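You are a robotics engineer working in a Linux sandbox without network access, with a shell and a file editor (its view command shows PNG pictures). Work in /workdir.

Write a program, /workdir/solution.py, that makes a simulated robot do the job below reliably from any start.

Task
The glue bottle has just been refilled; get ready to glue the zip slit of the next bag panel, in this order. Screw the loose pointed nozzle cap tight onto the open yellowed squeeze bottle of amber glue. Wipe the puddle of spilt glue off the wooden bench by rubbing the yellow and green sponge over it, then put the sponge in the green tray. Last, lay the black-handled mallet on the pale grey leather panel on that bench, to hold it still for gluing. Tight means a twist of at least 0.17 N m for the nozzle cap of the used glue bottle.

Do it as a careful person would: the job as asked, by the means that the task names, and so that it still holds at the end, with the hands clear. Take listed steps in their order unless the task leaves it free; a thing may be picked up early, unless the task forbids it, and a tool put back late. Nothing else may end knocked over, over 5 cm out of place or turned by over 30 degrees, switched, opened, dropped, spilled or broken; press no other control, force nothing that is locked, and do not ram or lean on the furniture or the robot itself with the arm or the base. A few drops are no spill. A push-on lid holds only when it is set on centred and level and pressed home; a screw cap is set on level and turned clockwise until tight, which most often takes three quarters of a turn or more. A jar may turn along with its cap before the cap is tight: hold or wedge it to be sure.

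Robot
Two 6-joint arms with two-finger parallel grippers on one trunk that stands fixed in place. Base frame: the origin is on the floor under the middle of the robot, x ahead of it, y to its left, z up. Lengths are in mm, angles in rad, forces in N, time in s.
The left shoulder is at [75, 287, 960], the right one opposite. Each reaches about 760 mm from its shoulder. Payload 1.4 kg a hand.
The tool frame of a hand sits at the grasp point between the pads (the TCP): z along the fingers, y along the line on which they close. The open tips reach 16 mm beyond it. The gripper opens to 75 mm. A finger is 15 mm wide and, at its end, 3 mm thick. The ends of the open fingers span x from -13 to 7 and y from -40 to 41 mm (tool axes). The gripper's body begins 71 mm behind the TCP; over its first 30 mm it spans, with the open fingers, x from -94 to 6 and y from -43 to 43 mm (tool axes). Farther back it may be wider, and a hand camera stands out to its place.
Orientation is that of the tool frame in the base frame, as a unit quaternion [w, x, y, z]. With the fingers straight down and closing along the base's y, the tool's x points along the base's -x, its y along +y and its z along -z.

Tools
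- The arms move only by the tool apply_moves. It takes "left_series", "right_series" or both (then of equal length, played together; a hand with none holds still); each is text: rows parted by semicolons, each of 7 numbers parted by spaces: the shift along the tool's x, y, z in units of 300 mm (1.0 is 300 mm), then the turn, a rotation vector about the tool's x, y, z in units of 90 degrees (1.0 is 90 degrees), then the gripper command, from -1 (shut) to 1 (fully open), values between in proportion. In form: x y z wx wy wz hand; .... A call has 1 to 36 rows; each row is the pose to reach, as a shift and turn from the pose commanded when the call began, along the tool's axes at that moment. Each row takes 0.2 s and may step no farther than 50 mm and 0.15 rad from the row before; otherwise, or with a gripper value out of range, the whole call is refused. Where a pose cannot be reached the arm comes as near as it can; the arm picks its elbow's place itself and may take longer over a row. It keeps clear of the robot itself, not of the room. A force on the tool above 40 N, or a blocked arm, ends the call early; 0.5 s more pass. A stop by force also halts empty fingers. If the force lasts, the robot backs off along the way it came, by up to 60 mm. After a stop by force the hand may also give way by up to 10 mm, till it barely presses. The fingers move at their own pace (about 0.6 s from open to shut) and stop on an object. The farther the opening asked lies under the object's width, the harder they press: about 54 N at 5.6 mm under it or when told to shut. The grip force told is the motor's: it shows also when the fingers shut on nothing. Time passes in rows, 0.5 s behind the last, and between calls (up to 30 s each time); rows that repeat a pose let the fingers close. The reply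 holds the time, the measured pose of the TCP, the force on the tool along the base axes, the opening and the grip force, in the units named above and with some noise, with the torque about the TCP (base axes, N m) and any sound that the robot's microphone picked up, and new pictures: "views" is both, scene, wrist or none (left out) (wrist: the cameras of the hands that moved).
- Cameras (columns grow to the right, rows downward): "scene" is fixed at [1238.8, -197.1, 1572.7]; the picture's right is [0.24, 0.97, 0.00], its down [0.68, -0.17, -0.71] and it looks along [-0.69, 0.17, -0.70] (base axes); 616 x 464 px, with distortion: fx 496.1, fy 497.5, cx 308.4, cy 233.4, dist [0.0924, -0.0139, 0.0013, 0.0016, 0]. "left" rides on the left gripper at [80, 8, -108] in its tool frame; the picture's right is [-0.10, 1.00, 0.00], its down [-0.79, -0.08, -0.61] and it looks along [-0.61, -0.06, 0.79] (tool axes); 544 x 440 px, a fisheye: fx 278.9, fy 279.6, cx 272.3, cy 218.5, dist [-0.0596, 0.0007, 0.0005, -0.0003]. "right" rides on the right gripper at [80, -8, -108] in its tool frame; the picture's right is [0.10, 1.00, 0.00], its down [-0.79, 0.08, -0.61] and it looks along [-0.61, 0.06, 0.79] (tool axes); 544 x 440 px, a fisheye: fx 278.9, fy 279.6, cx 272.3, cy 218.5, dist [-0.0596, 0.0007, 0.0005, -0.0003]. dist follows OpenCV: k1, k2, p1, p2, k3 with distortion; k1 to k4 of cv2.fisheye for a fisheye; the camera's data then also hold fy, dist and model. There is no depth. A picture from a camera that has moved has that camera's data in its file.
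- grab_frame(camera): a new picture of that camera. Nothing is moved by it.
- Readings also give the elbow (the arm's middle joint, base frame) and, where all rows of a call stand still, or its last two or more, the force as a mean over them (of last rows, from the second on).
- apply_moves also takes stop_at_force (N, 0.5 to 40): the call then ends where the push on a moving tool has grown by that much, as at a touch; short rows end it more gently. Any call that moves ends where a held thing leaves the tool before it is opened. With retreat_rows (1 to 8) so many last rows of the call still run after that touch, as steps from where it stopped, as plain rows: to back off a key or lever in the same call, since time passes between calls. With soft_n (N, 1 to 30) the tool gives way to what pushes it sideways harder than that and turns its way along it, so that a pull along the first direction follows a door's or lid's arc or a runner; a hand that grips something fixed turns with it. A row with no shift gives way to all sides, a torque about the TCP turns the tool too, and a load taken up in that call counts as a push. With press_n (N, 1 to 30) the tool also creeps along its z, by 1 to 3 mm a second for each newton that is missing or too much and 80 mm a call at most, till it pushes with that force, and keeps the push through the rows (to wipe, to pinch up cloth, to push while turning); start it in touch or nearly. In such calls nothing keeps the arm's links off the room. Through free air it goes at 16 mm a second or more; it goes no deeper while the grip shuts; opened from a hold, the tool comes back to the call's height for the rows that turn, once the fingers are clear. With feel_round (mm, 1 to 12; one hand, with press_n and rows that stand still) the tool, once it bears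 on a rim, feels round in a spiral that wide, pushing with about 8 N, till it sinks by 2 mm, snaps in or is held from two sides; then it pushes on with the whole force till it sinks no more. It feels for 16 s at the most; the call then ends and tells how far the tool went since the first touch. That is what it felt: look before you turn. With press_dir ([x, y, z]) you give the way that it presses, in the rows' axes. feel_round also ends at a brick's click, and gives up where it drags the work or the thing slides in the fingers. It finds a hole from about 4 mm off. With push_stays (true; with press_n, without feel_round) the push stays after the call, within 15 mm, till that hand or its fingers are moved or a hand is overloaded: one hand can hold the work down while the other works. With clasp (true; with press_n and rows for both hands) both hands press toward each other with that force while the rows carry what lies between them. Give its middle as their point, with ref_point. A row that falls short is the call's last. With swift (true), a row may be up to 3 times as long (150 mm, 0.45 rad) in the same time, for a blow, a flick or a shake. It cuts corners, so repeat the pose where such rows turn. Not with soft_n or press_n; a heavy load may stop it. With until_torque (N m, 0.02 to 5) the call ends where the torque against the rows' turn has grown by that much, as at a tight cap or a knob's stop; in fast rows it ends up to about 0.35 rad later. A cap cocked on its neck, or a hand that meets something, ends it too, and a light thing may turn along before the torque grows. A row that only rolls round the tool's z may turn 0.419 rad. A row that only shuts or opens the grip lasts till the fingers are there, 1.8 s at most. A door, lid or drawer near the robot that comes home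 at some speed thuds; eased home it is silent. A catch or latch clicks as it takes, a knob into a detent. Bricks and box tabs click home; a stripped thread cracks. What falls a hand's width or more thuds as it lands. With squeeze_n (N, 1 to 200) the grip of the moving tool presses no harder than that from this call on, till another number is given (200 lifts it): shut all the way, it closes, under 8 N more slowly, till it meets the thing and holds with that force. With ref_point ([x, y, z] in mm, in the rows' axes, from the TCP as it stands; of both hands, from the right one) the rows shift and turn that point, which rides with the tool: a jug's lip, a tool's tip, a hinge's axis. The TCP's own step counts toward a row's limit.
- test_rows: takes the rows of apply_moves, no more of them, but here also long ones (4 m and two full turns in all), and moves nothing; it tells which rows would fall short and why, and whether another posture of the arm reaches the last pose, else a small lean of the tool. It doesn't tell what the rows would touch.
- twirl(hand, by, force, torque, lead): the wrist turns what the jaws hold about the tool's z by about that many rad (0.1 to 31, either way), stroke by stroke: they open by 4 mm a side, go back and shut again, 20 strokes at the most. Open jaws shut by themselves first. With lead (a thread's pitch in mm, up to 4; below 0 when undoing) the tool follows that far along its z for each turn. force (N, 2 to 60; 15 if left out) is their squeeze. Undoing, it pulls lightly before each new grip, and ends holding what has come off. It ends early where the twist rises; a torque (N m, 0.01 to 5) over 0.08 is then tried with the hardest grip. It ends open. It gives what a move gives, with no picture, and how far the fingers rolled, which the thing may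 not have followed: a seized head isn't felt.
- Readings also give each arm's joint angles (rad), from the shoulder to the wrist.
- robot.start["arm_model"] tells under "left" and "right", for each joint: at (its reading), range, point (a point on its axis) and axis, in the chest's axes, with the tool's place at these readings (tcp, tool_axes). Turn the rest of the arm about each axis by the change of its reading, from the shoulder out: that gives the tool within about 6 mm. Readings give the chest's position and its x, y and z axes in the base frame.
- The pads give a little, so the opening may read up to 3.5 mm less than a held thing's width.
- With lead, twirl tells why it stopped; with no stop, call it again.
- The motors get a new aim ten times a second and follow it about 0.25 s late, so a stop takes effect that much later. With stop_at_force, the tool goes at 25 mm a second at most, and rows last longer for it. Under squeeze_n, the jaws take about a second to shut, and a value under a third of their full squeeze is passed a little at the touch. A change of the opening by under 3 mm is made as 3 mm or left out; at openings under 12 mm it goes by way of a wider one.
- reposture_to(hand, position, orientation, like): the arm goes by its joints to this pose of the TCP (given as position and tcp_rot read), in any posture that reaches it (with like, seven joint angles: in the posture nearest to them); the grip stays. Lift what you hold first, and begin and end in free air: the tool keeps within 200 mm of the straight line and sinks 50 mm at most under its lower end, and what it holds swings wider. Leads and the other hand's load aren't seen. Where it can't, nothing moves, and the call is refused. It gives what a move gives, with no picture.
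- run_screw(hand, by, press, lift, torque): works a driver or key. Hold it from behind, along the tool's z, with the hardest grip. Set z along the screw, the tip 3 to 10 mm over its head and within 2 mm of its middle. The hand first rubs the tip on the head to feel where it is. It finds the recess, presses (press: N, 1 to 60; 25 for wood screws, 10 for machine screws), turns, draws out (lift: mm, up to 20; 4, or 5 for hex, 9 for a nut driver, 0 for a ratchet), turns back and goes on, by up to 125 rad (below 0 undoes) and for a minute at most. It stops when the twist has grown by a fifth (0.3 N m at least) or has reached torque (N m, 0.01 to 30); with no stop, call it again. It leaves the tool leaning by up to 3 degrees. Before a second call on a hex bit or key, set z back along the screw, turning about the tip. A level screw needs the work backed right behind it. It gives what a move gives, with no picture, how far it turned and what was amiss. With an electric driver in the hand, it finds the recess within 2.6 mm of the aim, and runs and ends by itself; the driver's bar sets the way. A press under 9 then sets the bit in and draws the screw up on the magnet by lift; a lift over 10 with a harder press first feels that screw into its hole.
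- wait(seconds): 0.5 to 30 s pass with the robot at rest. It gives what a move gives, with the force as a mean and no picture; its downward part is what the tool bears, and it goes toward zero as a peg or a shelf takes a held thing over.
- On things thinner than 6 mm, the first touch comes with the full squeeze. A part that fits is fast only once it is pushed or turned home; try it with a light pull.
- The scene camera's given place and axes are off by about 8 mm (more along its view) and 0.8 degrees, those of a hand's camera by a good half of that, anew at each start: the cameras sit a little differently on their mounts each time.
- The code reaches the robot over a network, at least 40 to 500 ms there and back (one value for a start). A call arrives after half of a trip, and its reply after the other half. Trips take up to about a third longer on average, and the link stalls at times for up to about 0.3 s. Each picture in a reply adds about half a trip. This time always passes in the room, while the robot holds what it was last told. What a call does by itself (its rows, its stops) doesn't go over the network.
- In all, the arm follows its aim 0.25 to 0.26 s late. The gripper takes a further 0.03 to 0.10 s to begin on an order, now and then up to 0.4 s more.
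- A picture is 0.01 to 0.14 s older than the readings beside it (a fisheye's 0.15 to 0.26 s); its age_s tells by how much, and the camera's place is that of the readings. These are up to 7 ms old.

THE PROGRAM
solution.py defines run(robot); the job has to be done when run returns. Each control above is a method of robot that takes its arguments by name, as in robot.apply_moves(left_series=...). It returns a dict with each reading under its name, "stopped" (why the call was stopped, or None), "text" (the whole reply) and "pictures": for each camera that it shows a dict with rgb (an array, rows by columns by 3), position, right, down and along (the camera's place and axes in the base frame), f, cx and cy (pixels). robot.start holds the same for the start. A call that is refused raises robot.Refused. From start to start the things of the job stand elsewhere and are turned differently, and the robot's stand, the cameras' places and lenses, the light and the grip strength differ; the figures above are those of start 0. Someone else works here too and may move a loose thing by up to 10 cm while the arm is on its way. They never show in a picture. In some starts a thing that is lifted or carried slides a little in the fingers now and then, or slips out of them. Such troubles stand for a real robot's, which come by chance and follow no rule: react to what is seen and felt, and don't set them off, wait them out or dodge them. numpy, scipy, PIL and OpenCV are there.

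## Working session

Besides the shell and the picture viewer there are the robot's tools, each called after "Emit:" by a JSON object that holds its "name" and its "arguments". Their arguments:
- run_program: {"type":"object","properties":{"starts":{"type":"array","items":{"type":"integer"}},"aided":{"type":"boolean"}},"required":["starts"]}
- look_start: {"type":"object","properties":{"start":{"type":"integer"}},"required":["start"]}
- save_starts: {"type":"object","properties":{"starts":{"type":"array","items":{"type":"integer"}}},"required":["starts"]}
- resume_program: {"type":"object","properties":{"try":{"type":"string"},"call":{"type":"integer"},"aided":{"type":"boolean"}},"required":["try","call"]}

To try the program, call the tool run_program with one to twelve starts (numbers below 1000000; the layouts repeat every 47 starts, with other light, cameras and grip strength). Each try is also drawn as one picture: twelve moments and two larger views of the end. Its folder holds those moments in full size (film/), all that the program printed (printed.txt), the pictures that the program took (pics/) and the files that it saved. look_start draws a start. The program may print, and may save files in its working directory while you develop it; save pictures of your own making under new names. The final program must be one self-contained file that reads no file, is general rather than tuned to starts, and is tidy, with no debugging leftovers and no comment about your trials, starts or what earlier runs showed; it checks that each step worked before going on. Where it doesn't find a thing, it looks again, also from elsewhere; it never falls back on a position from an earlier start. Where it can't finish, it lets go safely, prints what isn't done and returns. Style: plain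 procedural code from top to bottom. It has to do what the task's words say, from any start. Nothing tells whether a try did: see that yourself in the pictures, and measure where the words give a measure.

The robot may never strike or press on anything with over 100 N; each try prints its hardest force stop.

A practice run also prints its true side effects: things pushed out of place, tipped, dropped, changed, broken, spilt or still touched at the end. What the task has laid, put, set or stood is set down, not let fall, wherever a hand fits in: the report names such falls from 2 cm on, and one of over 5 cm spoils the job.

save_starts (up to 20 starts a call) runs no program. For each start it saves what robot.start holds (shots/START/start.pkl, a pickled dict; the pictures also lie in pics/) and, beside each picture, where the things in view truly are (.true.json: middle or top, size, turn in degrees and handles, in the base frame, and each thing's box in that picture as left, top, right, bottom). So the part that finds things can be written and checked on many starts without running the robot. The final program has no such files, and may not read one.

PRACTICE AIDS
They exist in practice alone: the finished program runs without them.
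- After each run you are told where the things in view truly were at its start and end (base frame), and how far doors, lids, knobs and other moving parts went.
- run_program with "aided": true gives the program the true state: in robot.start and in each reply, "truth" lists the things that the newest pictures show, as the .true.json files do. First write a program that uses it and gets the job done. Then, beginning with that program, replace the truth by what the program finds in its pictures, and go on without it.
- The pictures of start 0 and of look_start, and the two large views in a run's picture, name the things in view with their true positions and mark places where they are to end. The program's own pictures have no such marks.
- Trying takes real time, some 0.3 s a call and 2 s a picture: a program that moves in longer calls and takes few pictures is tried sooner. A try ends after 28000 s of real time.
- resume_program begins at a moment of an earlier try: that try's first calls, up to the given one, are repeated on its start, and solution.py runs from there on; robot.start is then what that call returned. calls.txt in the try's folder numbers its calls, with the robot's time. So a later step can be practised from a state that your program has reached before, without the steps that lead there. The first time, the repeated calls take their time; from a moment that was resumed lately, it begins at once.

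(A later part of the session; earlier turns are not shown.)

```bash
cd /workdir && cat src/c_move.py src/d_look.py
```

```text
# ---------------------------------------------------------------- moving

STIFFNESS = np.array([70, 70, 70, 20, 20, 20.0])      # of the joints, N m per rad
DRAG = np.array([2, 11, 5, 3.5, 3.5, 4]) / 1000       # rad by which friction makes each joint trail


def note(reply):
    world.read.update({key: value for key, value in reply.items() if key != "pictures"})
    return reply


def anchor(arm):
    """After a move that ended early the commanded pose is in doubt. Set it anew, if the robot can."""
    x, y, z, w = Rotation.from_matrix(arm.aim[1]).as_quat()
    with contextlib.suppress(world.robot.Refused):
        note(world.robot.reposture_to(hand=arm.name, position=arm.aim[0].tolist(), orientation=[w, x, y, z],
                                      like=world.read[arm.name + "_joint angles"]))
        arm.adrift = False


def play(arm, poses, **options):
    """Send poses (as the arm reads them) as rows, in as many calls as it takes."""
    for first in range(0, len(poses), 36):
        (p0, R0), part = arm.aim, poses[first:first + 36]
        rows = [np.r_[R0.T @ (p - p0) / 300, rotvec(R0.T @ R) / (np.pi / 2), arm.grip] for p, R in part]
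        text = "; ".join(" ".join(f"{v:.5f}" for v in row) for row in rows)
        reply = note(world.robot.apply_moves(**{arm.name + "_series": text}, **options))
        arm.aim, early = part[-1], reply["stopped"] or "out of reach" in reply["text"]
        if early:
            arm.aim, arm.aimed, arm.trail, arm.adrift = read_pose(arm), read_joints(arm), np.zeros(6), True
        if arm.adrift:
            anchor(arm)
        if reply["stopped"] or (early and np.linalg.norm(pose_gap(*arm.aim, *poses[-1])) > 70):
            raise Trouble(f"the {arm.name} arm stopped: {reply['stopped'] or 'it could get no farther'}")


def set_grip(arm, width, squeeze=200):
    """Open or shut the fingers to a width in mm (0 shuts them on whatever is there)."""
    arm.grip = 2 * width / 75 - 1
    play(arm, [arm.aim] * 4, squeeze_n=squeeze)


def between(start, end, step):
    """Poses along the straight line from one pose to another, without the first."""
    shift, twist = end[0] - start[0], rotvec(end[1] @ start[1].T)
    n = int(max(np.linalg.norm(shift) / step, np.linalg.norm(twist) / min(0.13, step / 150))) + 1
    return [(start[0] + shift * k / n, turn(twist * k / n) @ start[1]) for k in range(1, n + 1)]


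def need_joints(arm, p, R):
    q = joints_for(arm, p, R, 0.02)
    if q is None:
        raise Trouble(f"the {arm.name} hand cannot reach {np.round(p)}")
    return q


def give(arm, q, force=(0, 0, 0)):
    """How far beyond q the soft joints have to be aimed to bear the load and to press with a force."""
    p, _, points, axes = chain(arm, q)
    return np.cross(axes, p - points) @ (force + arm.burden * UP) / 1000 / STIFFNESS


def go(arm, aims, step):
    """Aim the joints at these true angles in turn, by straight lines in rows of at most step mm."""
    poses = [arm.aim]
    for q in aims:
        arm.aimed, arm.trail = q - arm.bias, np.clip(arm.trail + q - arm.bias - arm.aimed, -DRAG, DRAG)
        poses += between(poses[-1], chain(arm, arm.aimed)[:2], step)
    play(arm, poses[1:] + poses[-1:])


def steer(arm, p, R):
    """Step to a pose near by. What friction and load made the arm miss by last time is allowed for."""
    q, now = need_joints(arm, p, R), true_joints(arm)
    missed = arm.aimed - read_joints(arm) - arm.trail - give(arm, now)
    trail = np.where(np.abs(q - now) > 0.0008, np.sign(q - now) * DRAG, arm.trail)
    go(arm, [q + trail + 0.75 * missed + give(arm, q)], 15)


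def drive(arm, poses, press=0.0, rub=0.0, step=20):
    """Follow poses while pressing down with so many newtons, and pushing along the way with rub."""
    qs, aims = [true_joints(arm)] + [need_joints(arm, *pose) for pose in poses], []
    for a, b in zip(qs, qs[1:]):
        along = (chain(arm, b)[0] - chain(arm, a)[0]) * [1, 1, 0]
        force = rub * along / max(3.0, np.linalg.norm(along)) - press * UP
        aims.append(b + give(arm, b, force) + DRAG * np.clip((b - a) / 0.002, -1, 1))
    go(arm, aims, step)


def joint_line(arm, a, b, step):
    """Joint angles from a to b, without a, so close that tool and load move about step mm from one to the next."""
    n = int(np.abs(b - a) @ [600, 500, 400, 280, 230, 150] * 0.6 / step) + 1
    return np.linspace(a, b, n + 1)[1:]


def route(arm, start, goal):
    """The lowest clear way between two postures, as the postures at its corners."""
    hand, others = own_balls(arm), other_balls(arm)

    def gap(q):
        balls = body_balls(arm, q, hand)
        return min(clearance(balls), gap_between(balls, others))

    ends = [(gap(q), chain(arm, q)[0]) for q in (start, goal)]
    ways = []
    for lift in (0, 0.07, 0.14, 0.22, 0.3, 0.4, 0.52, 0.65):
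        corners = [q - [0, lift, 0, 0, 0, 0] for q in (start, goal) if lift] + [goal]
        path = np.vstack([joint_line(arm, a, b, 14) for a, b in zip([start] + corners, corners)])
        gaps = np.array([gap(q) for q in path])
        wanted = [min(32, *(g + 0.15 * np.linalg.norm(chain(arm, q)[0] - p) for g, p in ends)) - 4 for q in path]
        if gaps.min() > min(2.0, ends[0][0] - 3):
            ways.append(((gaps - wanted).min(), corners))
            if ways[-1][0] >= 0:
                break
    if not ways:
        raise Trouble(f"the {arm.name} hand finds no clear way to {np.round(ends[1][1])}")
    return max(ways, key=lambda way: way[0])[1]


def travel(arm, p, R):
    """Go to a pose by a way that keeps clear of everything."""
    start = true_joints(arm)
    corners = route(arm, start, need_joints(arm, p, R))
    aims = []
    for a, b in zip([start] + corners, corners):
        aims += [q + give(arm, q) for q in joint_line(arm, a, b, 22 if arm.load else 34)]
        aims += aims[-1:] * 2
    go(arm, aims, 48)


# ---------------------------------------------------------------- looking

# Where each hand looks over the bench from, as x, y, yaw and lean in degrees. It rests at the last place.
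LOOKOUTS = {"left": [(400, 80, -25, 12), (500, 220, 10, 28), (380, 380, 0, 10)],
            "right": [(400, -100, 25, 12), (520, -220, -10, 30), (400, -440, -5, 12)]}


def go_to_lookout(arm, index=-1):
    x, y, yaw, lean = LOOKOUTS[arm.name][index]
    travel(arm, at([x, y], 235), hand_axes(np.radians(yaw), np.radians(lean)))


def view_of(reply, name):
    """The view from a reply's picture, with both arms' postures at that moment."""
    view = make_view(reply["pictures"][name], name)
    view.bodies = {arm.name: (read_joints(arm), own_balls(arm)) for arm in world.arms.values()}
    return view


def snap(arm):
    """A picture from the hand's camera, posed by the arm's readings."""
    view = view_of(world.robot.grab_frame(camera=arm.name), arm.name)
    view.q = read_joints(arm)
    view.p, view.R = camera_pose(arm, *tool_pose(arm))
    return view


def learn_bias(arm, view):
    """Change the joints' bias, as little as will do, so that the readings agree with a located view."""
    shift = read_pose(arm)[0] - chain(arm, read_joints(arm))[0]

    def gaps(x):
        p, R = chain(arm, view.q + arm.bias + x / 200)[:2]
        return np.r_[pose_gap(view.p, view.R, *camera_pose(arm, p + shift, R)), 0.08 * x]

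    arm.bias = arm.bias + least_squares(gaps, np.zeros(6)).x / 200


def look(arm):
    """A located picture from the hand's camera; it also brings the arm's bias up to date."""
    view = snap(arm)
    if locate(view):
        learn_bias(arm, view)
    return sort_pixels(view)


def look_from_scene():
    view = view_of(world.robot.grab_frame(camera="scene"), "scene")
    view.p, view.R, view.located = world.scene.p, world.scene.R, True
    return sort_pixels(view)


def fingertip(red, guess):
    """The pixel of the dark fingertip that points up the picture near a guess, or None."""
    u0, v0 = int(guess[0]) - 32, int(guess[1]) - 30
    patch = cv2.resize(red[v0:v0 + 76, u0:u0 + 65], None, fx=4, fy=4, interpolation=cv2.INTER_CUBIC)
    dark = patch < np.mean(np.percentile(patch, [5, 80]))
    n, labels, stats, _ = cv2.connectedComponentsWithStats(dark.astype(np.uint8))
    if n < 2:
        return None
    rows, columns = np.nonzero(labels == 1 + stats[1:, cv2.CC_STAT_AREA].argmax())
    top = rows.min()
    if top < 8 or not 30 < (rows == top + 40).sum() < 70:
        return None
    return np.array([u0 + (columns[rows < top + 12].mean() + 0.5) / 4 - 0.5, v0 + top / 4 - 0.5])


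def find_camera_mount(arm, views):
    """Place the hand's camera on the tool by where it sees its own open fingertips."""
    def tips_from(lens_p):
        return to_pixels(views[0], (OPEN_TIPS - lens_p) @ arm.lens_R)

    reds = [view.rgb[..., 0].astype(np.float32) for view in views]
    tips = []
    for guess in tips_from(arm.lens_p):
        found = [tip for tip in (fingertip(red, guess) for red in reds + [np.max(reds, 0)]) if tip is not None]
        if not found:
            raise Trouble(f"the {arm.name} camera does not show its fingertips")
        tips.append(np.median(found, 0))
    arm.lens_p = least_squares(lambda p: (tips_from(p) - tips).ravel(), arm.lens_p).x


def adjust_survey(views):
    """Refine the poses of all survey pictures and the arms' biases together, then redraw the map."""
    grains = [grain_of(view) for view in views]
    links = []
    for i, j in itertools.combinations(range(len(views)), 2):
        here, there = match_grain(*grains[i], *grains[j], 4, 24)
        if len(here) > 5:
            links.append((i, j, rays_to(views[i], here), rays_to(views[j], there)))
    arms = list(world.arms.values())

    def gaps(x):
        x = x.reshape(-1, 6)
        poses = [nudged(view.p, view.R, d) for view, d in zip(views, x)]
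        scale = np.mean([(view.p[2] - BENCH) / (p[2] - BENCH) for view, (p, _) in zip(views, poses)])
        out = [scale * (on_bench(a, *poses[i]) - on_bench(b, *poses[j])).ravel() for i, j, a, b in links]
        out = [np.sign(e) * np.sqrt(np.log1p((e / 0.5) ** 2)) for e in out] + [0.1 * x[0]]
        for arm, bias in zip(arms, x[-2:]):
            out.append(bias / 8)
            out += [1.5 * pose_gap(*pose, *camera_pose(arm, *chain(arm, view.q + bias / 200)[:2]))
                    for view, pose in zip(views, poses) if view.name == arm.name]
        return np.concatenate(out)

    start = np.r_[np.zeros(6 * len(views)), 200 * arms[0].bias, 200 * arms[1].bias]
    x = least_squares(gaps, start, ftol=1e-5, max_nfev=25).x.reshape(-1, 6)
    for arm, bias in zip(arms, x[-2:]):
        arm.bias = bias / 200
    world.weight = np.zeros_like(world.weight)
    for view, d in zip(views, x):
        view.p, view.R = nudged(view.p, view.R, d)
        add_to_map(view)


def survey():
    """Look over the bench with all three cameras, map its grain and calibrate both arms."""
    start = world.robot.start
    note(start)
    world.arms = {name: make_arm(name, start) for name in ("left", "right")}
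    world.scene = view_of(start, "scene")
    world.grain, world.weight = grain_of(world.scene)
    waiting = []
    for arm in world.arms.values():
        views = []
        for index in range(3):
            go_to_lookout(arm, index)
            views.append(snap(arm))
        find_camera_mount(arm, views)
        waiting += views
    done = [world.scene]
    for widely in (False, True, False, True):
        for view in [view for view in waiting if not view.located]:
            arm = world.arms[view.name]
            view.p, view.R = camera_pose(arm, *chain(arm, view.q + arm.bias)[:2])
            if locate(view) or (widely and locate(view, True)):
                learn_bias(arm, view)
                add_to_map(view)
                done.append(view)
    if {view.name for view in done} != {"scene", "left", "right"}:
        raise Trouble("the hand cameras could not be located over the bench")
    adjust_survey(done)
    return [sort_pixels(view) for view in done]
```

```bash
cd /workdir && cat src/f_plan.py
```

```text
# ---------------------------------------------------------------- choosing grasps and places

TURNING_LEANS = (-22, -11, 0, 12, 24, 32, 40)      # of the hand that screws the cap down, in degrees
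WORK_WIDTH = 1160                  # of the stretch of bench before the robot on which things may be slid


def make_place(xy, yaw=0.0, base=0.0, cost=0.0):
    return SimpleNamespace(xy=np.array(xy, float), yaw=yaw, base=base, cost=cost)


def make_grasp(name, spot, R, width, floor, cost=0.0):
    """A tool pose in a thing's own frame: pads round the spot, opened to width, tips that far over its foot."""
    tips = np.array([(x, y, 16) for x in (-13, 7) for y in (-width / 2, width / 2)]) @ R.T
    along = (spot[2] - floor + tips[:, 2].min() + 3 * R[2, 0]) / R[2, 2]
    return SimpleNamespace(name=name, p=spot - R @ [-3, 0, along], R=R, width=width, cost=cost)


def tilted(yaw, lean, roll=0):
    """Hand axes from degrees: leaning along the hand's body, and rolled sideways about that line."""
    return turn(np.radians(roll) * np.r_[heading(np.radians(yaw)), 0]) @ hand_axes(np.radians(yaw), np.radians(lean))


def raised(p, R, height):
    """A pose raised by height. A leaning hand also draws back as it rises, which keeps it within reach."""
    return p + height * UP - max(0, height - 20) * R[:, 2] * [1, 1, 0] * (R[2, 2] > -0.95), R


def pose_for(grasp, place, height=0.0):
    """The tool's pose with the grasped thing at a place, or raised over it."""
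    Z = about_up(place.yaw)
    return raised(at(place.xy, place.base) + Z @ grasp.p, Z @ grasp.R, height)


def facing(grasp, xy, yaw, base=0.0, cost=0.0):
    """The place for a held thing at which the hand's body points toward yaw."""
    return make_place(xy, yaw - direction(-grasp.R[:, 0]), base, cost)


def cheapest(options, extra_cost):
    """The option with the least sum of its own cost and a further one that takes time to work out, and that sum."""
    best, least = None, np.inf
    for option in sorted(options, key=lambda option: option.cost):
        if option.cost >= least:
            break
        cost = option.cost + extra_cost(option)
        if cost < least:
            best, least = option, cost
    return best, least


def tightness(gap):
    """What a small clearance costs."""
    return max(0.0, 22 - gap) / 5 if gap > 5 else np.inf


def descent_cost(arm, grasp, place, load, onto):
    """What the narrowest gap on the way down to a place costs, and an arm that is stretched nearly straight there."""
    q = joints_for(arm, *pose_for(grasp, place, 20))
    if q is None:
        return np.inf
    poses = [pose_for(grasp, place, height) for height in (70, 45, 20, 0)]
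    gap = room(arm, poses, hand_balls(arm, grasp.width, load), (grasp.name, "bench", onto))
    return tightness(gap) + 8 * max(0.0, 0.7 - q[2])


def pick_cost(arm, grasp, place):
    """What it costs to take a thing at a place; a grasp that was tried in vain costs more."""
    failures = sum(old.name == grasp.name and np.allclose(old.R, grasp.R, atol=0.05) for old in world.tried)
    return 2 * failures + descent_cost(arm, grasp, place, None, "panel" if place.base else None)


def put_cost(arm, grasp, place, onto):
    return descent_cost(arm, grasp, place, grasp, onto)


def cap_grasps(arm, leans):
    toward = np.degrees(bearing(arm, known("cap").xy))
    return [make_grasp("cap", np.array([0, 0, 10]), tilted(toward + skew, lean), 46, 2, abs(skew) / 40)
            for skew in sorted(range(-105, 106, 15), key=abs) for lean in leans]


def turning_grasp(lean):
    """A grasp on the screwed-on cap, high enough that the fingertips do not wedge on the bottle's shoulder."""
    return make_grasp("cap", np.array([0, 0, 10]), tilted(0, lean), 46, 5.5 - abs(lean) / 20)


def twin_bodies(arm, q, hand, press=0.0):
    """The arm's balls where they truly are, and where the robot's own collision check has them by its commands."""
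    return body_balls(arm, q, hand), body_balls(arm, q + give(arm, q, -press * UP) - arm.bias, hand)


def bodies_round_cap(arm, lean):
    """The yaws at which the hand could turn the cap, clockwise, each with the arm's bodies or None if out of reach."""
    grasp, hand, bottle = turning_grasp(lean), hand_balls(arm, 40), known("bottle")
    bodies = []
    for yaw in bearing(arm, bottle.xy) + np.radians(np.arange(100, -130, -7.5)):
        low, high = (joints_for(arm, *pose_for(grasp, make_place(bottle.xy, yaw, CAP_FOOT), h)) for h in (0, 34))
        bodies.append((yaw, None if low is None or high is None else twin_bodies(arm, low, hand, 5)))
    return bodies


def best_stroke(bodies_by_lean, others):
    """The cost, the hand's lean, the first yaw and the sweep of the best clockwise stroke beside the other arm."""
    strokes = [(np.inf, 0, 0.0, 0.0)]
    for lean, bodies in bodies_by_lean.items():
        gaps = [min(gap_between(ours, theirs[theirs[:, 4] == 0]) for ours, theirs in zip(twin, others))
                if twin and gap_between(twin[0], others[0]) > 5 else -np.inf for _, twin in bodies]
        for i, j in itertools.combinations(range(len(bodies)), 2):
            sweep = bodies[i][0] - bodies[j][0]
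            if sweep > 0.3:
                cost = abs(lean) / 12 + 2 / sweep + max(0, 14 - min(gaps[i:j + 1])) / 3
                strokes.append((cost, lean, bodies[i][0], sweep))
    return min(strokes)


def best_hold(left, right):
    """A grasp round the bottle's body, from the side, that leaves the other hand room to turn the cap."""
    bottle = known("bottle")
    bodies = {lean: bodies_round_cap(right, lean) for lean in TURNING_LEANS}
    toward = np.degrees(bearing(left, bottle.xy))
    grasps = [SimpleNamespace(name="bottle", p=[0, 0, 80] - R @ [0, 0, 15], R=R, width=75, cost=abs(skew) / 40)
              for skew in range(-40, 41, 10) for R in [tilted(toward + skew, 78)]]

    def extra_cost(grasp):
        cost = pick_cost(left, grasp, bottle)
        if cost < np.inf:
            q = joints_for(left, *pose_for(grasp, bottle))
            cost += best_stroke(bodies, twin_bodies(left, q, hand_balls(left, 62)))[0]
        return cost

    return cheapest(grasps, extra_cost)[0]


def sponge_grasps(rolls):
    return [make_grasp("sponge", np.array([0, 0, 20]), tilted(yaw, lean, roll), 75, 10 - abs(roll) / 4,
                       abs(lean - 24) / 12 + abs(roll) / 10)
            for yaw, lean, roll in itertools.product((0, 180), (12, 20, 28, 36, 44), rolls)]


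def wiping_lanes(arm, grasp, yaw):
    """Side-to-side lanes over the glue, as far as there is room for them, and the share of the glue they cover."""
    glue, hand = spin(world.glue, -yaw), hand_balls(arm, 40, grasp)
    near, far = glue[:, 0].min() + 28, glue[:, 0].max() - 28
    lanes, covered = [], np.zeros(len(glue), bool)
    for ahead in np.linspace(near, far, int((far - near) / 45) + 2) if far > near else [(near + far) / 2]:
        band = np.abs(glue[:, 0] - ahead) < 40
        if not band.any():
            continue
        across = np.arange(glue[band, 1].min() - 6, glue[band, 1].max() + 13, 6)
        places = [(side, facing(grasp, spin([ahead, side], yaw), yaw)) for side in across]
        runs = itertools.groupby(places, lambda spot: room(arm, [pose_for(grasp, spot[1], 10)], hand, ("bench",)) > 6
                                 and room(arm, [pose_for(grasp, spot[1])], hand, ("bench", "panel")) > 6)
        run = max((list(run) for clear, run in runs if clear), key=len, default=[])
        if len(run) > 2:
            lanes.append([place for _, place in run])
            covered |= band & (glue[:, 1] > run[0][0] - 26) & (glue[:, 1] < run[-1][0] + 26)
    return lanes, covered.mean()


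def best_wipe(arm, grasp):
    """The lanes that cover most of the glue, and the share that they cover."""
    best = ([], 0.0)
    for skew in (0, -20, 20, -40, 40):
        lanes, share = wiping_lanes(arm, grasp, bearing(arm, world.glue.mean(0)) + np.radians(skew))
        if share > best[1]:
            best = (lanes, share)
        if share == 1:
            break
    return best


def best_spot_in_tray(arm, grasp):
    tray = known("tray")
    spots = [facing(grasp, tray.xy, bearing(arm, tray.xy) + np.radians(skew), TRAY_FLOOR, abs(skew) / 30)
             for skew in range(-90, 91, 15)]
    return cheapest(spots, lambda spot: put_cost(arm, grasp, spot, "tray"))


def shaft_grasps(spots, leans, leeway):
    """Grasps along the mallet that keep the fingers off its head and the camera off its handle.

    Each leeway mm from its centre of mass costs 1.
    """
    grasps, mallet = [], SimpleNamespace(name="mallet", xy=np.zeros(2), yaw=0.0, base=-BENCH)
    for s, yaw, lean, roll in itertools.product(spots, (0, 180), leans, (0, -14, 14)):
        grasp = make_grasp("mallet", np.array([s, 0, 14.5]), tilted(yaw, lean, roll), 44 - abs(roll) / 2, 3,
                           lean / 30 + abs(roll) / 6 + abs(s + 52) / leeway)
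        balls = bare_hand(-1, 44).copy()
        balls[:, :3] = balls[:, :3] @ grasp.R.T + grasp.p
        off_head = (np.hypot(balls[:, 0] + 109, balls[:, 2] - 15.5) - balls[:, 3]).min() - 15.5
        if off_head > 1.5 and gap_to(balls[balls[:, 4] == 0], mallet) > 7:
            grasps.append(grasp)
    return grasps


def head_grasps(leans, cost):
    """Grasps round the nearer half of the mallet's head."""
    return [make_grasp("mallet", np.array([-109, -24 * side, 15.5]), tilted(90 * side, lean, roll), 54 - abs(roll) / 2, 3,
                       cost + lean / 30 + abs(roll) / 8)
            for side, lean, roll in itertools.product((-1, 1), leans, (0, -14, 14))]


def mallet_lifts():
    return shaft_grasps((-35, -52, -60), (12, 20, 28, 35, 41, 46), 12) + head_grasps((16, 25, 33, 40, 46), 3)


def mallet_slides():
    """Ways to slide the mallet: held anywhere along it or by its head, or with shut fingers hooked over the head."""
    grasps = shaft_grasps((-63, -45, 10, 50, 95), (12, 26, 38, 47), 80) + head_grasps((16, 28, 39, 48), 1)
    for side, yaw, lean in itertools.product((-22, 22), (0, -25, 25, -45, 45), (46, 52, 58)):
        R = tilted(yaw, lean)
        grasps.append(SimpleNamespace(name="mallet", p=[-92, side, 24] - R @ [7, 0, 16], R=R, width=0,
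                                      cost=3 + lean / 30 + abs(yaw) / 30))
    return grasps


def overhang(mallet):
    """How far the ends of the mallet's head or the middle of its grip lie outside the panel."""
    return beyond("panel", mallet.xy + spin([(-109, -40), (-109, 40), (50, 0)], mallet.yaw)).max()


def rests_on_panel():
    """Places for the mallet on the panel: best along it, with head and handle on it, on the near side of its slit."""
    panel = known("panel")
    near = heading(wrapped(panel.yaw + np.pi / 2, np.pi) + np.pi)
    rests = []
    for skew, along, shift, flip in itertools.product(range(-32, 33, 8), (10, 20, 30, 40), range(-20, 41, 10), (0, np.pi)):
        yaw = panel.yaw + flip + np.radians(skew)
        rest = make_place(panel.xy + along * heading(yaw) + shift * near, yaw, PANEL_TOP)
        rest.cost = abs(skew) / 16 + abs(shift - 10) / 20 + abs(along - 30) / 30 + max(0, overhang(rest) + 16) / 4
        rests.append(rest)
    return [rest for rest in rests if overhang(rest) < 20]


def best_rest(arm, grasp, rests):
    return cheapest(rests, lambda rest: put_cost(arm, grasp, rest, "panel"))


def footprint(name, place):
    corners = [(x + u * length, y + v * width) for x, y, length, width, _, _ in BLOCKS[name] for u in (-1, 1) for v in (-1, 1)]
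    return place.xy + spin(corners, place.yaw)


def best_slide(arm, lifts, slides):
    """Search a grid of places for the least sliding, with new grasps if need be, after which a lift can take the thing.

    Gives the first slide's grasp and the places along its way, or None.
    """
    thing = world.things.pop(lifts[0].name)
    hands = [hand_balls(arm, grasp.width, grasp) for grasp in slides]
    turns = (-1, 0, 1) if SYMMETRY[thing.name] else [0]
    moves = [(move, np.linalg.norm(move)) for move in itertools.product((-1, 0, 1), (-1, 0, 1), turns) if any(move)]
    front = MAP_X[np.argmax((world.weight > 0).mean(1) > 0.25)] + 10
    side = max(WORK_WIDTH / 2, np.abs(footprint(thing.name, thing)[:, 1]).max() + 10)

    @functools.cache
    def place_at(cell):
        place = make_place(thing.xy + 40 * np.array(cell[:2]), thing.yaw + np.radians(20) * cell[2])
        x, y = footprint(thing.name, place).T
        return place if cell == (0, 0, 0) or (x.min() > front and np.abs(y).max() < side and max(map(abs, cell[:2])) < 5) else None

    LOOSE, LIFTED = -1, -2
    queue = [(grasp.cost + pick_cost(arm, grasp, thing), k, (0, 0, 0), ()) for k, grasp in enumerate(slides)]
    heapq.heapify(queue)
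    done, found = {(LOOSE, (0, 0, 0))}, None
    while queue and queue[0][0] < np.inf and len(done) < 150000 and not found:
        cost, hold, cell, way = heapq.heappop(queue)
        if (hold, cell) in done or not place_at(cell):
            continue
        done.add((hold, cell))
        place, way = place_at(cell), way + ((hold, cell),)
        if hold == LIFTED:
            first = itertools.takewhile(lambda state: state[0] != LOOSE, way)
            found = slides[way[0][0]], [place_at(cell) for _, cell in first]
            nexts = []
        elif hold == LOOSE:
            lift = cheapest(lifts, lambda grasp: pick_cost(arm, grasp, place))[1] - lifts[0].cost
            nexts = [(1.5 * lift, LIFTED, cell)] + [(5 + grasp.cost, k, cell) for k, grasp in enumerate(slides)]
        else:
            grasp = slides[hold]
            gap = room(arm, [pose_for(grasp, place)], hands[hold], (thing.name, "bench"))
            if gap < 8:
                continue
            back = -unit(spin(grasp.R[:, 2], place.yaw))
            nexts = [(tightness(gap) / 2, LOOSE, cell)]
            nexts += [(far + tightness(gap) / 4, hold, tuple(a + b for a, b in zip(cell, move))) for move, far in moves
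                      if grasp.width or (not move[2] and back @ move[:2] > 0.75 * far)]
        for more, *state in nexts:
            if tuple(state) not in done:
                heapq.heappush(queue, (cost + more, *state, way))
    world.things[thing.name] = thing
    return found
```

```bash
cd /workdir && cat src/g_steps.py
```

```text
# ---------------------------------------------------------------- taking and putting

# The squeeze in N for each thing, and the least and most opening in mm that tell it is properly held.
GRIPS = {"cap": (60, 27.5, 34), "bottle": (20, 50, 68), "sponge": (15, 22, 62), "mallet": (200, 9, 34)}
MALLET_WEIGHT = 4.0
TIGHT = 0.28                       # N m beyond the wrist's friction; well over the 0.17 asked for, as readings are noisy


def look_both(arm):
    """Views from the hand's camera and the scene's; from the hand's alone if it cannot be located."""
    view = look(arm)
    return [view, look_from_scene()] if view.located else [view]


def look_for(arm, name):
    """Look for a thing again. Tells how much has changed round the hand, in mm."""
    return check_on(name, look_both(arm))


def lower(arm, grasp, place, heights):
    """Steer down over a place, unless something stops the hand. Tells by how many mm the tool ends over its goal."""
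    before = np.inf
    for height in heights:
        steer(arm, *pose_for(grasp, place, height))
        above = tool_pose(arm)[0][2] - pose_for(grasp, place, height)[0][2]
        if above > max(8, before + 3):
            break
        before = above
    return tool_pose(arm)[0][2] - pose_for(grasp, place)[0][2]


def rise(arm, height=70):
    """Draw the hand straight up out of where it is, as far as the arm reaches."""
    poses = [raised(*tool_pose(arm), h) for h in (8, 20, 32, 45, 70) if h <= height]
    poses = list(itertools.takewhile(lambda pose: joints_for(arm, *pose, 0.02) is not None, poses))
    if poses:
        drive(arm, poses)


def holds(arm, name):
    return GRIPS[name][1] <= opening(arm) <= GRIPS[name][2]


def shut_on(arm, grasp):
    """Close the fingers on a thing, which from then on counts as part of the hand, held as the hand really stands."""
    set_grip(arm, 0, GRIPS[grasp.name][0])
    thing, (p, R) = world.things.pop(grasp.name), tool_pose(arm)
    foot, tilt = (at(thing.xy, thing.base) - p) @ R, rotvec(pose_for(grasp, thing)[1].T @ R)[1]
    foot[1] = -grasp.p @ grasp.R[:, 1]
    arm.load, arm.source = copy.copy(grasp), thing
    arm.load.R = grasp.R @ turn([0, tilt, 0])
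    arm.load.p = -arm.load.R @ foot
    if grasp.width and not holds(arm, grasp.name):
        let_go(arm, thing)
        world.tried.append(grasp)
        raise Trouble(f"the fingers did not close properly on the {grasp.name}")


def take(arm, name, choose):
    """Grasp a thing as choose() says, looking again on the way down in case it has been moved."""
    for _ in range(4):
        thing, grasp = known(name), choose()
        if not grasp:
            raise Trouble(f"the {arm.name} hand has no way to grasp the {name}")
        set_grip(arm, grasp.width)
        travel(arm, *pose_for(grasp, thing, 70))
        if look_for(arm, name) > 25 or pick_cost(arm, grasp, thing) == np.inf:
            continue
        lower(arm, grasp, thing, (55, 42))
        if look_for(arm, name) > 15:
            rise(arm, 32)
            continue
        if lower(arm, grasp, thing, (30, 20, 10, 4, 0, 0)) > (4 if name == "cap" else 6):
            world.tried.append(grasp)
            raise Trouble(f"the fingers met something on the way down to the {name}")
        return shut_on(arm, grasp)
    raise Trouble(f"the {name} does not stay where it was seen")


def held_place(arm):
    """Where the held thing is, going by the tool's pose."""
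    p, R = tool_pose(arm)
    Z = R @ arm.load.R.T
    foot = p - Z @ arm.load.p
    return make_place(foot[:2], direction(Z[:, 0]), foot[2] - BENCH)


def let_go(arm, place):
    """Open the fingers on a thing that stands at a place."""
    grasp, arm.load, arm.burden = arm.load, None, 0.0
    world.things[grasp.name] = SimpleNamespace(name=grasp.name, xy=place.xy, yaw=place.yaw * bool(SYMMETRY[grasp.name]), base=place.base)
    set_grip(arm, grasp.width)


def check_hold(arm):
    if not holds(arm, arm.load.name):
        raise Trouble(f"the {arm.load.name} has slipped in the fingers")


def set_down(arm, place):
    """Lower the held thing from over a place till it rests there, let go and draw back."""
    if lower(arm, arm.load, place, (50, 35, 20, 10, 4, 1)) > 20:
        raise Trouble(f"the {arm.load.name} met something on the way down")
    arm.burden = 0.0
    drive(arm, [pose_for(arm.load, place)], press=1)
    now = held_place(arm)
    let_go(arm, make_place(now.xy, now.yaw, place.base))
    rise(arm)


def carry_over(arm, onto, choose, height=70):
    """Bring the held thing over the place that choose() gives on another thing, which may get moved meanwhile."""
    for _ in range(4):
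        place = choose()
        if not place:
            raise Trouble(f"the {arm.load.name} cannot be brought to the {onto}")
        travel(arm, *pose_for(arm.load, place, height))
        check_hold(arm)
        if look_for(arm, onto) < 15:
            return choose() or place
    raise Trouble(f"the {onto} does not stay where it was seen")


def slide(arm, places):
    """Slide the held thing over the bench through these places, and leave it there."""
    grasp = arm.load
    poses = [pose_for(grasp, place) for place in places]
    drive(arm, [pose for a, b in zip(poses, poses[1:]) for pose in between(a, b, 14)], press=1, rub=2, step=14)
    steer(arm, *poses[-1])
    now = held_place(arm)
    let_go(arm, make_place(now.xy, now.yaw))
    rise(arm)
    look_for(arm, grasp.name)


def pick_up(arm, lifts, slides):
    """Take a thing by the best of the lifts, after sliding it over the bench if none is good where it lies."""
    name, plan = lifts[0].name, SimpleNamespace(way=None)

    def choose():
        lift, cost = cheapest(lifts, lambda grasp: pick_cost(arm, grasp, known(name)))
        found = cost > lifts[0].cost + 5 and not known(name).base and best_slide(arm, lifts, slides)
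        grasp, plan.way = found or (lift, None)
        return grasp

    for _ in range(5):
        take(arm, name, choose)
        if not plan.way:
            return
        slide(arm, plan.way)
    raise Trouble(f"the {name} could not be slid to where it can be lifted")


def usable(grasps, later_cost):
    """The grasps that can go on to do what is needed, with the cost of that added, best first."""
    for grasp in grasps:
        grasp.cost += later_cost(grasp)
    grasps = sorted((grasp for grasp in grasps if grasp.cost < np.inf), key=lambda grasp: grasp.cost)
    if not grasps:
        raise Trouble("no grasp reaches the place where the thing is needed")
    return [grasp for grasp in grasps if grasp.cost < grasps[0].cost + 5]


# ---------------------------------------------------------------- the cap

def cap_in_hand(arm, view):
    """Where a view from the hand shows the held cap's foot, in the tool's frame."""
    p, R = view.p - view.R @ arm.lens_R.T @ arm.lens_p, view.R @ arm.lens_R.T
    frame, view = R @ arm.load.R.T, copy.copy(view)
    view.free = np.ones_like(view.light)
    return (fit_round([view], CAP, p - frame @ arm.load.p, 6, frame, frame.T[:2])[0] - p) @ R


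def check_cap_on(views):
    if not cap_on_bottle(views):
        raise Trouble("the cap is not seen on the bottle")


def centre_on_cap(views):
    """Refine the capped bottle's place by the cap's outline. Tells the cap's height."""
    check_cap_on(views)
    foot = fit_round(views, CAP, at(known("bottle").xy, CAP_FOOT + 3), 8, ways=np.eye(3))[0]
    known("bottle").xy = known("cap").xy = foot[:2]
    return foot[2] - BENCH


def cap_stroke(arm, leans):
    """The hand's lean, its first yaw and the sweep of the best stroke for turning the cap on the bottle."""
    other = other_arm(arm)
    cost, lean, first, sweep = best_stroke({lean: bodies_round_cap(arm, lean) for lean in leans},
                                           twin_bodies(other, true_joints(other), own_balls(other)))
    if cost == np.inf:
        raise Trouble("there is no room to turn the cap")
    return lean, first, sweep


def find_neck(arm, place):
    """Lower the held cap over the bottle's neck, trying a little aside if it lands on the rim. Tells how high it sits."""
    middle = place.xy
    for aside in ((0, 0), (-2, 0), (2, 0), (0, 2), (0, -2), (-4, 0), (4, 0)):
        place.xy = middle + spin(aside, direction(-tool_pose(arm)[1][:, 0]))
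        seat = lower(arm, arm.load, place, (22, 18, 15, 12, 8, 4, 2))
        if seat < 9:
            return seat
        drive(arm, [pose_for(arm.load, place, 22)])
    raise Trouble("the cap did not go over the neck")


def set_cap_on(arm):
    """Put the cap on the bottle's neck and give it a first turn."""
    lean = cap_stroke(arm, (14, 24, 32))[0]
    pick_up(arm, cap_grasps(arm, [lean]), cap_grasps(arm, (-12, 0, 14, 30, 45)))
    grasp = arm.load
    gripped = cap_in_hand(arm, snap(arm))
    grasp.p = (grasp.p - grasp.R @ gripped) / 2
    rise(arm)

    def check_grasp(view):
        check_hold(arm)
        if np.linalg.norm(cap_in_hand(arm, view) - gripped) > 2.5:
            raise Trouble("the cap has slid in the fingers")

    def neck():
        return facing(grasp, known("bottle").xy, cap_stroke(arm, [lean])[1], CAP_FOOT)

    lower(arm, grasp, carry_over(arm, "bottle", neck, 34), (30, 26))
    view = look(arm)
    check_grasp(view)
    if refind("bottle", [view]) > 8:
        raise Trouble("the bottle has moved")
    start, sweep = neck(), min(3.3, cap_stroke(arm, [lean])[2])
    seat = find_neck(arm, start)
    check_grasp(snap(arm))
    turns = [make_place(start.xy, start.yaw - angle, CAP_FOOT + seat) for angle in np.arange(0, sweep, 0.1)]
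    drive(arm, [pose_for(grasp, turns[0])], press=12)
    drive(arm, [pose_for(grasp, place) for place in turns[1:]], press=12)
    drive(arm, [pose_for(grasp, turns[-1], -1)])
    let_go(arm, make_place(start.xy, 0, CAP_FOOT))
    world.screwed = sweep
    rise(arm, 45)


def hold_bottle(arm, other):
    """Grasp the bottle's body from the side. The camera cannot see the bench from there, so it looks from above first."""
    bottle = known("bottle")
    set_grip(arm, 75)
    for _ in range(4):
        grasp = best_hold(arm, other)
        if not grasp:
            raise Trouble("the left hand has no way to hold the bottle")
        yaw = direction(grasp.R[:, 2])
        poses = [(at(bottle.xy - back * heading(yaw), 190), hand_axes(yaw, np.radians(50))) for back in (150, 190, 230, 270)]
        travel(arm, *next((pose for pose in poses if joints_for(arm, *pose) is not None), poses[-1]))
        views = look_both(arm)
        if check_on("bottle", views) < 15:
            break
    known("cap").base = centre_on_cap(views)
    travel(arm, *pose_for(grasp, bottle, 70))
    lower(arm, grasp, bottle, (55, 42))
    centre_on_cap([sort_pixels(snap(arm)), look_from_scene()])
    world.tried.append(grasp)
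    if lower(arm, grasp, bottle, (30, 20, 12, 5, 0, 0)) > 6:
        raise Trouble("the fingers met something on the way down to the bottle")
    set_grip(arm, 0, GRIPS["bottle"][0])
    if not holds(arm, "bottle"):
        raise Trouble("the fingers did not close properly on the bottle")


def read_twist(arm):
    """The torque against a clockwise turn, as the motors tell it."""
    return world.read[arm.name + "_torque"][2]


def screw_down(arm):
    """Turn the cap on the held bottle, stroke by stroke, till it resists with TIGHT in two grips running."""
    lean, first, sweep = cap_stroke(arm, TURNING_LEANS)
    grasp, sweep, cap = turning_grasp(lean), min(sweep, 1.7), known("cap")

    def pose(angle, height=0.0):
        return pose_for(grasp, make_place(cap.xy, first - angle, CAP_FOOT), height)

    def swing(start, end, press=0.0):
        drive(arm, [pose(a) for a in np.linspace(start, end, 2 + int(abs(end - start) / 0.11))[1:]], press)

    def regrip(start, end):
        drive(arm, [pose(start)])
        set_grip(arm, 40)
        swing(start, end)
        steer(arm, *pose(end))
        if abs(tool_pose(arm)[0][2] - pose(end)[0][2]) > 2.5:
            steer(arm, *pose(end))
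        set_grip(arm, 0, GRIPS["cap"][0])
        if not holds(arm, "cap"):
            raise Trouble("the fingers did not close properly on the cap")

    set_grip(arm, grasp.width)
    travel(arm, *pose(0, 34))
    fit_upright(cap, look_both(arm), 8)
    if lower(arm, grasp, make_place(cap.xy, first, CAP_FOOT), (34, 24, 14, 6, 0, 0)) > 6:
        raise Trouble("the fingers met something on the way down to the cap")
    twists = []
    for start in np.arange(4) * sweep / 4:          # an empty stroke shows the wrist's own friction
        swing(start, start + sweep / 4)
        twists.append(read_twist(arm))
    angle, turned, firm_grips = sweep, 0.0, 0
    while firm_grips < 2:
        if turned > 4 * np.pi:
            raise Trouble("the cap turns without getting tight")
        regrip(angle, 0)
        angle, firm = 0.0, False
        while angle < sweep - 0.04 and not firm:
            lately = max(twists[-3:]) - np.median(twists)
            step = min(0.3 if lately < 0.07 else 0.12 if lately < 0.15 else 0.05, 0.1 + turned, sweep - angle)
            swing(angle, angle + step, press=5)
            angle, turned, world.screwed = angle + step, turned + step, world.screwed + step
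            twists.append(read_twist(arm))
            firm = twists[-1] - np.percentile(twists, 40) > TIGHT
        firm_grips = firm_grips + 1 if firm else 0
    if world.screwed < 2 * np.pi:
        while world.screwed > -1:
            regrip(angle, sweep)
            swing(sweep, 0)
            angle, world.screwed = 0.0, world.screwed - sweep
        world.screwed = 0.0
        raise Trouble("the cap jammed too early and has been undone")
    drive(arm, [tool_pose(arm)])
    set_grip(arm, grasp.width)
    rise(arm, 32)


def tighten_cap():
    """Set the cap on with the right hand, and screw it down while the left one holds the bottle."""
    left, right = world.arms["left"], world.arms["right"]
    if not capped():
        set_cap_on(right)
    go_to_lookout(right)
    hold_bottle(left, right)
    screw_down(right)
    set_grip(left, 75)
    go_to_lookout(right)
    rise(left)
    go_to_lookout(left, 0)
    views = look_both(left)
    refind("bottle", views)
    check_cap_on(views)


# ---------------------------------------------------------------- the spill and the sponge

def hold_sponge(arm, later_cost):
    if not arm.load:
        pick_up(arm, usable(sponge_grasps([0]), later_cost), sponge_grasps((0, -12, 12, -24, 24)))
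        rise(arm)
        check_hold(arm)


def rub(arm, lanes):
    """Press the sponge on the bench and rub it to and fro along each lane."""
    grasp = arm.load
    start = lanes[0][len(lanes[0]) // 2]
    travel(arm, *pose_for(grasp, start, 70))
    check_hold(arm)
    lower(arm, grasp, start, (45, 20, 8, 0))
    for lane in lanes:
        middle = len(lane) // 2
        for stretch in (lane[middle::-1], lane, lane[:middle - 1:-1]):
            drive(arm, [pose_for(grasp, place) for place in stretch], press=4, rub=2)
            p, R = pose_for(grasp, stretch[-1])
            for _ in range(2):
                if np.linalg.norm((tool_pose(arm)[0] - p)[:2]) > 4:
                    steer(arm, np.r_[p[:2], tool_pose(arm)[0][2]], R)
    rise(arm)


def glue_left(arm):
    """The places of the puddle that still show glue, seen with the sponge drawn out of the way."""
    go_to_lookout(arm, 0)
    view = look(arm)
    shown = glue_shown([view] * view.located + [look_from_scene()], world.puddle)
    left = world.puddle[shown > 0.1]
    return left[(cdist(left, left) < 4.5).sum(1) > 4]


def wipe_spill():
    """Rub the sponge over the glue till the cameras show none."""
    arm = world.arms["left"]
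    if world.puddle is None:
        raise Trouble("the puddle has not been found")
    shares = {}

    def later_cost(grasp):
        lean = round(grasp.R[2, 2], 2)
        if lean not in shares:
            shares[lean] = best_wipe(arm, grasp)[1]
        return 40 * (1 - shares[lean]) + best_spot_in_tray(arm, grasp)[1]

    for _ in range(4):
        if not len(world.glue):
            return
        hold_sponge(arm, later_cost)
        lanes = best_wipe(arm, arm.load)[0]
        if not lanes:
            break
        rub(arm, lanes)
        world.glue = glue_left(arm)
    if len(world.glue) > 0.02 * len(world.puddle):
        raise Trouble("some glue is still on the bench")


def sponge_in_tray(views):
    """Whether any of the views shows the sponge's yellow foam inside the green tray."""
    xy = known("tray").xy + spin(lattice(0, 66, 2.0), known("tray").yaw)
    return any((votes([view], "foam", xy, 14) > 0.3).sum() > 80 for view in views)


def store_sponge():
    """Set the sponge down in the middle of the tray."""
    arm = world.arms["left"]
    if arm.load or "sponge" in world.things:
        hold_sponge(arm, lambda grasp: best_spot_in_tray(arm, grasp)[1])
        set_down(arm, carry_over(arm, "tray", lambda: best_spot_in_tray(arm, arm.load)[0]))
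    views = [look(arm), look_from_scene()]
    go_to_lookout(arm)
    world.things.pop("sponge", None)
    if not sponge_in_tray(views + [look(arm)]):
        raise Trouble("the sponge is not in the tray")


# ---------------------------------------------------------------- the mallet

def lay_mallet():
    """Lay the mallet along the panel."""
    arm = world.arms["right"]
    rests = rests_on_panel()
    pick_up(arm, usable(mallet_lifts(), lambda grasp: best_rest(arm, grasp, rests)[1]), mallet_slides())
    arm.burden = MALLET_WEIGHT
    rise(arm)
    check_hold(arm)
    set_down(arm, carry_over(arm, "panel", lambda: best_rest(arm, arm.load, rests_on_panel())[0]))
    go_to_lookout(arm, 1)
    views = [look(arm), look_from_scene()]
    go_to_lookout(arm)
    refind("panel", views)
    refind("mallet", views)
    if overhang(known("mallet")) > 12:
        raise Trouble("the mallet does not lie fully on the panel")


# ---------------------------------------------------------------- the job

def free_hand(arm):
    """Put back what the hand still holds, open it and draw it clear."""
    if arm.load and opening(arm) < 5:
        arm.load, arm.burden = None, 0.0
    if arm.load:
        rise(arm, 20)
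        travel(arm, *pose_for(arm.load, arm.source, 70))
        set_down(arm, arm.source)
    else:
        set_grip(arm, min(75, max(46, opening(arm) + 16)))
        rise(arm, 45)
    go_to_lookout(arm)


def free_hands():
    """Free both hands; one that cannot be freed at once gets more turns after the other."""
    waiting = [world.arms["right"], world.arms["left"]] * 3
    while waiting:
        arm = waiting.pop(0)
        with contextlib.suppress(Trouble, world.robot.Refused):
            free_hand(arm)
            waiting = [other for other in waiting if other is not arm]


def attempt(step):
    """Do a step. If it goes wrong, free the hands, look where everything is now and begin it again."""
    for tries_left in range(4, -1, -1):
        try:
            return step()
        except (Trouble, world.robot.Refused) as trouble:
            print(f"{trouble}; " + ("trying again" if tries_left else "giving up"))
            free_hands()
            if not tries_left:
                raise
            look_round()


def run(robot):
    world.robot = robot
    steps = [(tighten_cap, "screwing the cap tight"), (wipe_spill, "wiping up the glue"),
             (store_sponge, "putting the sponge in the tray"), (lay_mallet, "laying the mallet on the panel")]
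    try:
        take_stock(survey())
        while steps:
            attempt(steps[0][0])
            steps.pop(0)
        print("Done: cap tight, spill wiped, sponge in the tray, mallet on the panel.")
    except (Trouble, robot.Refused) as trouble:
        print(f"Stopped because {trouble}. Not done: {', '.join(text for _, text in steps)}.")
```

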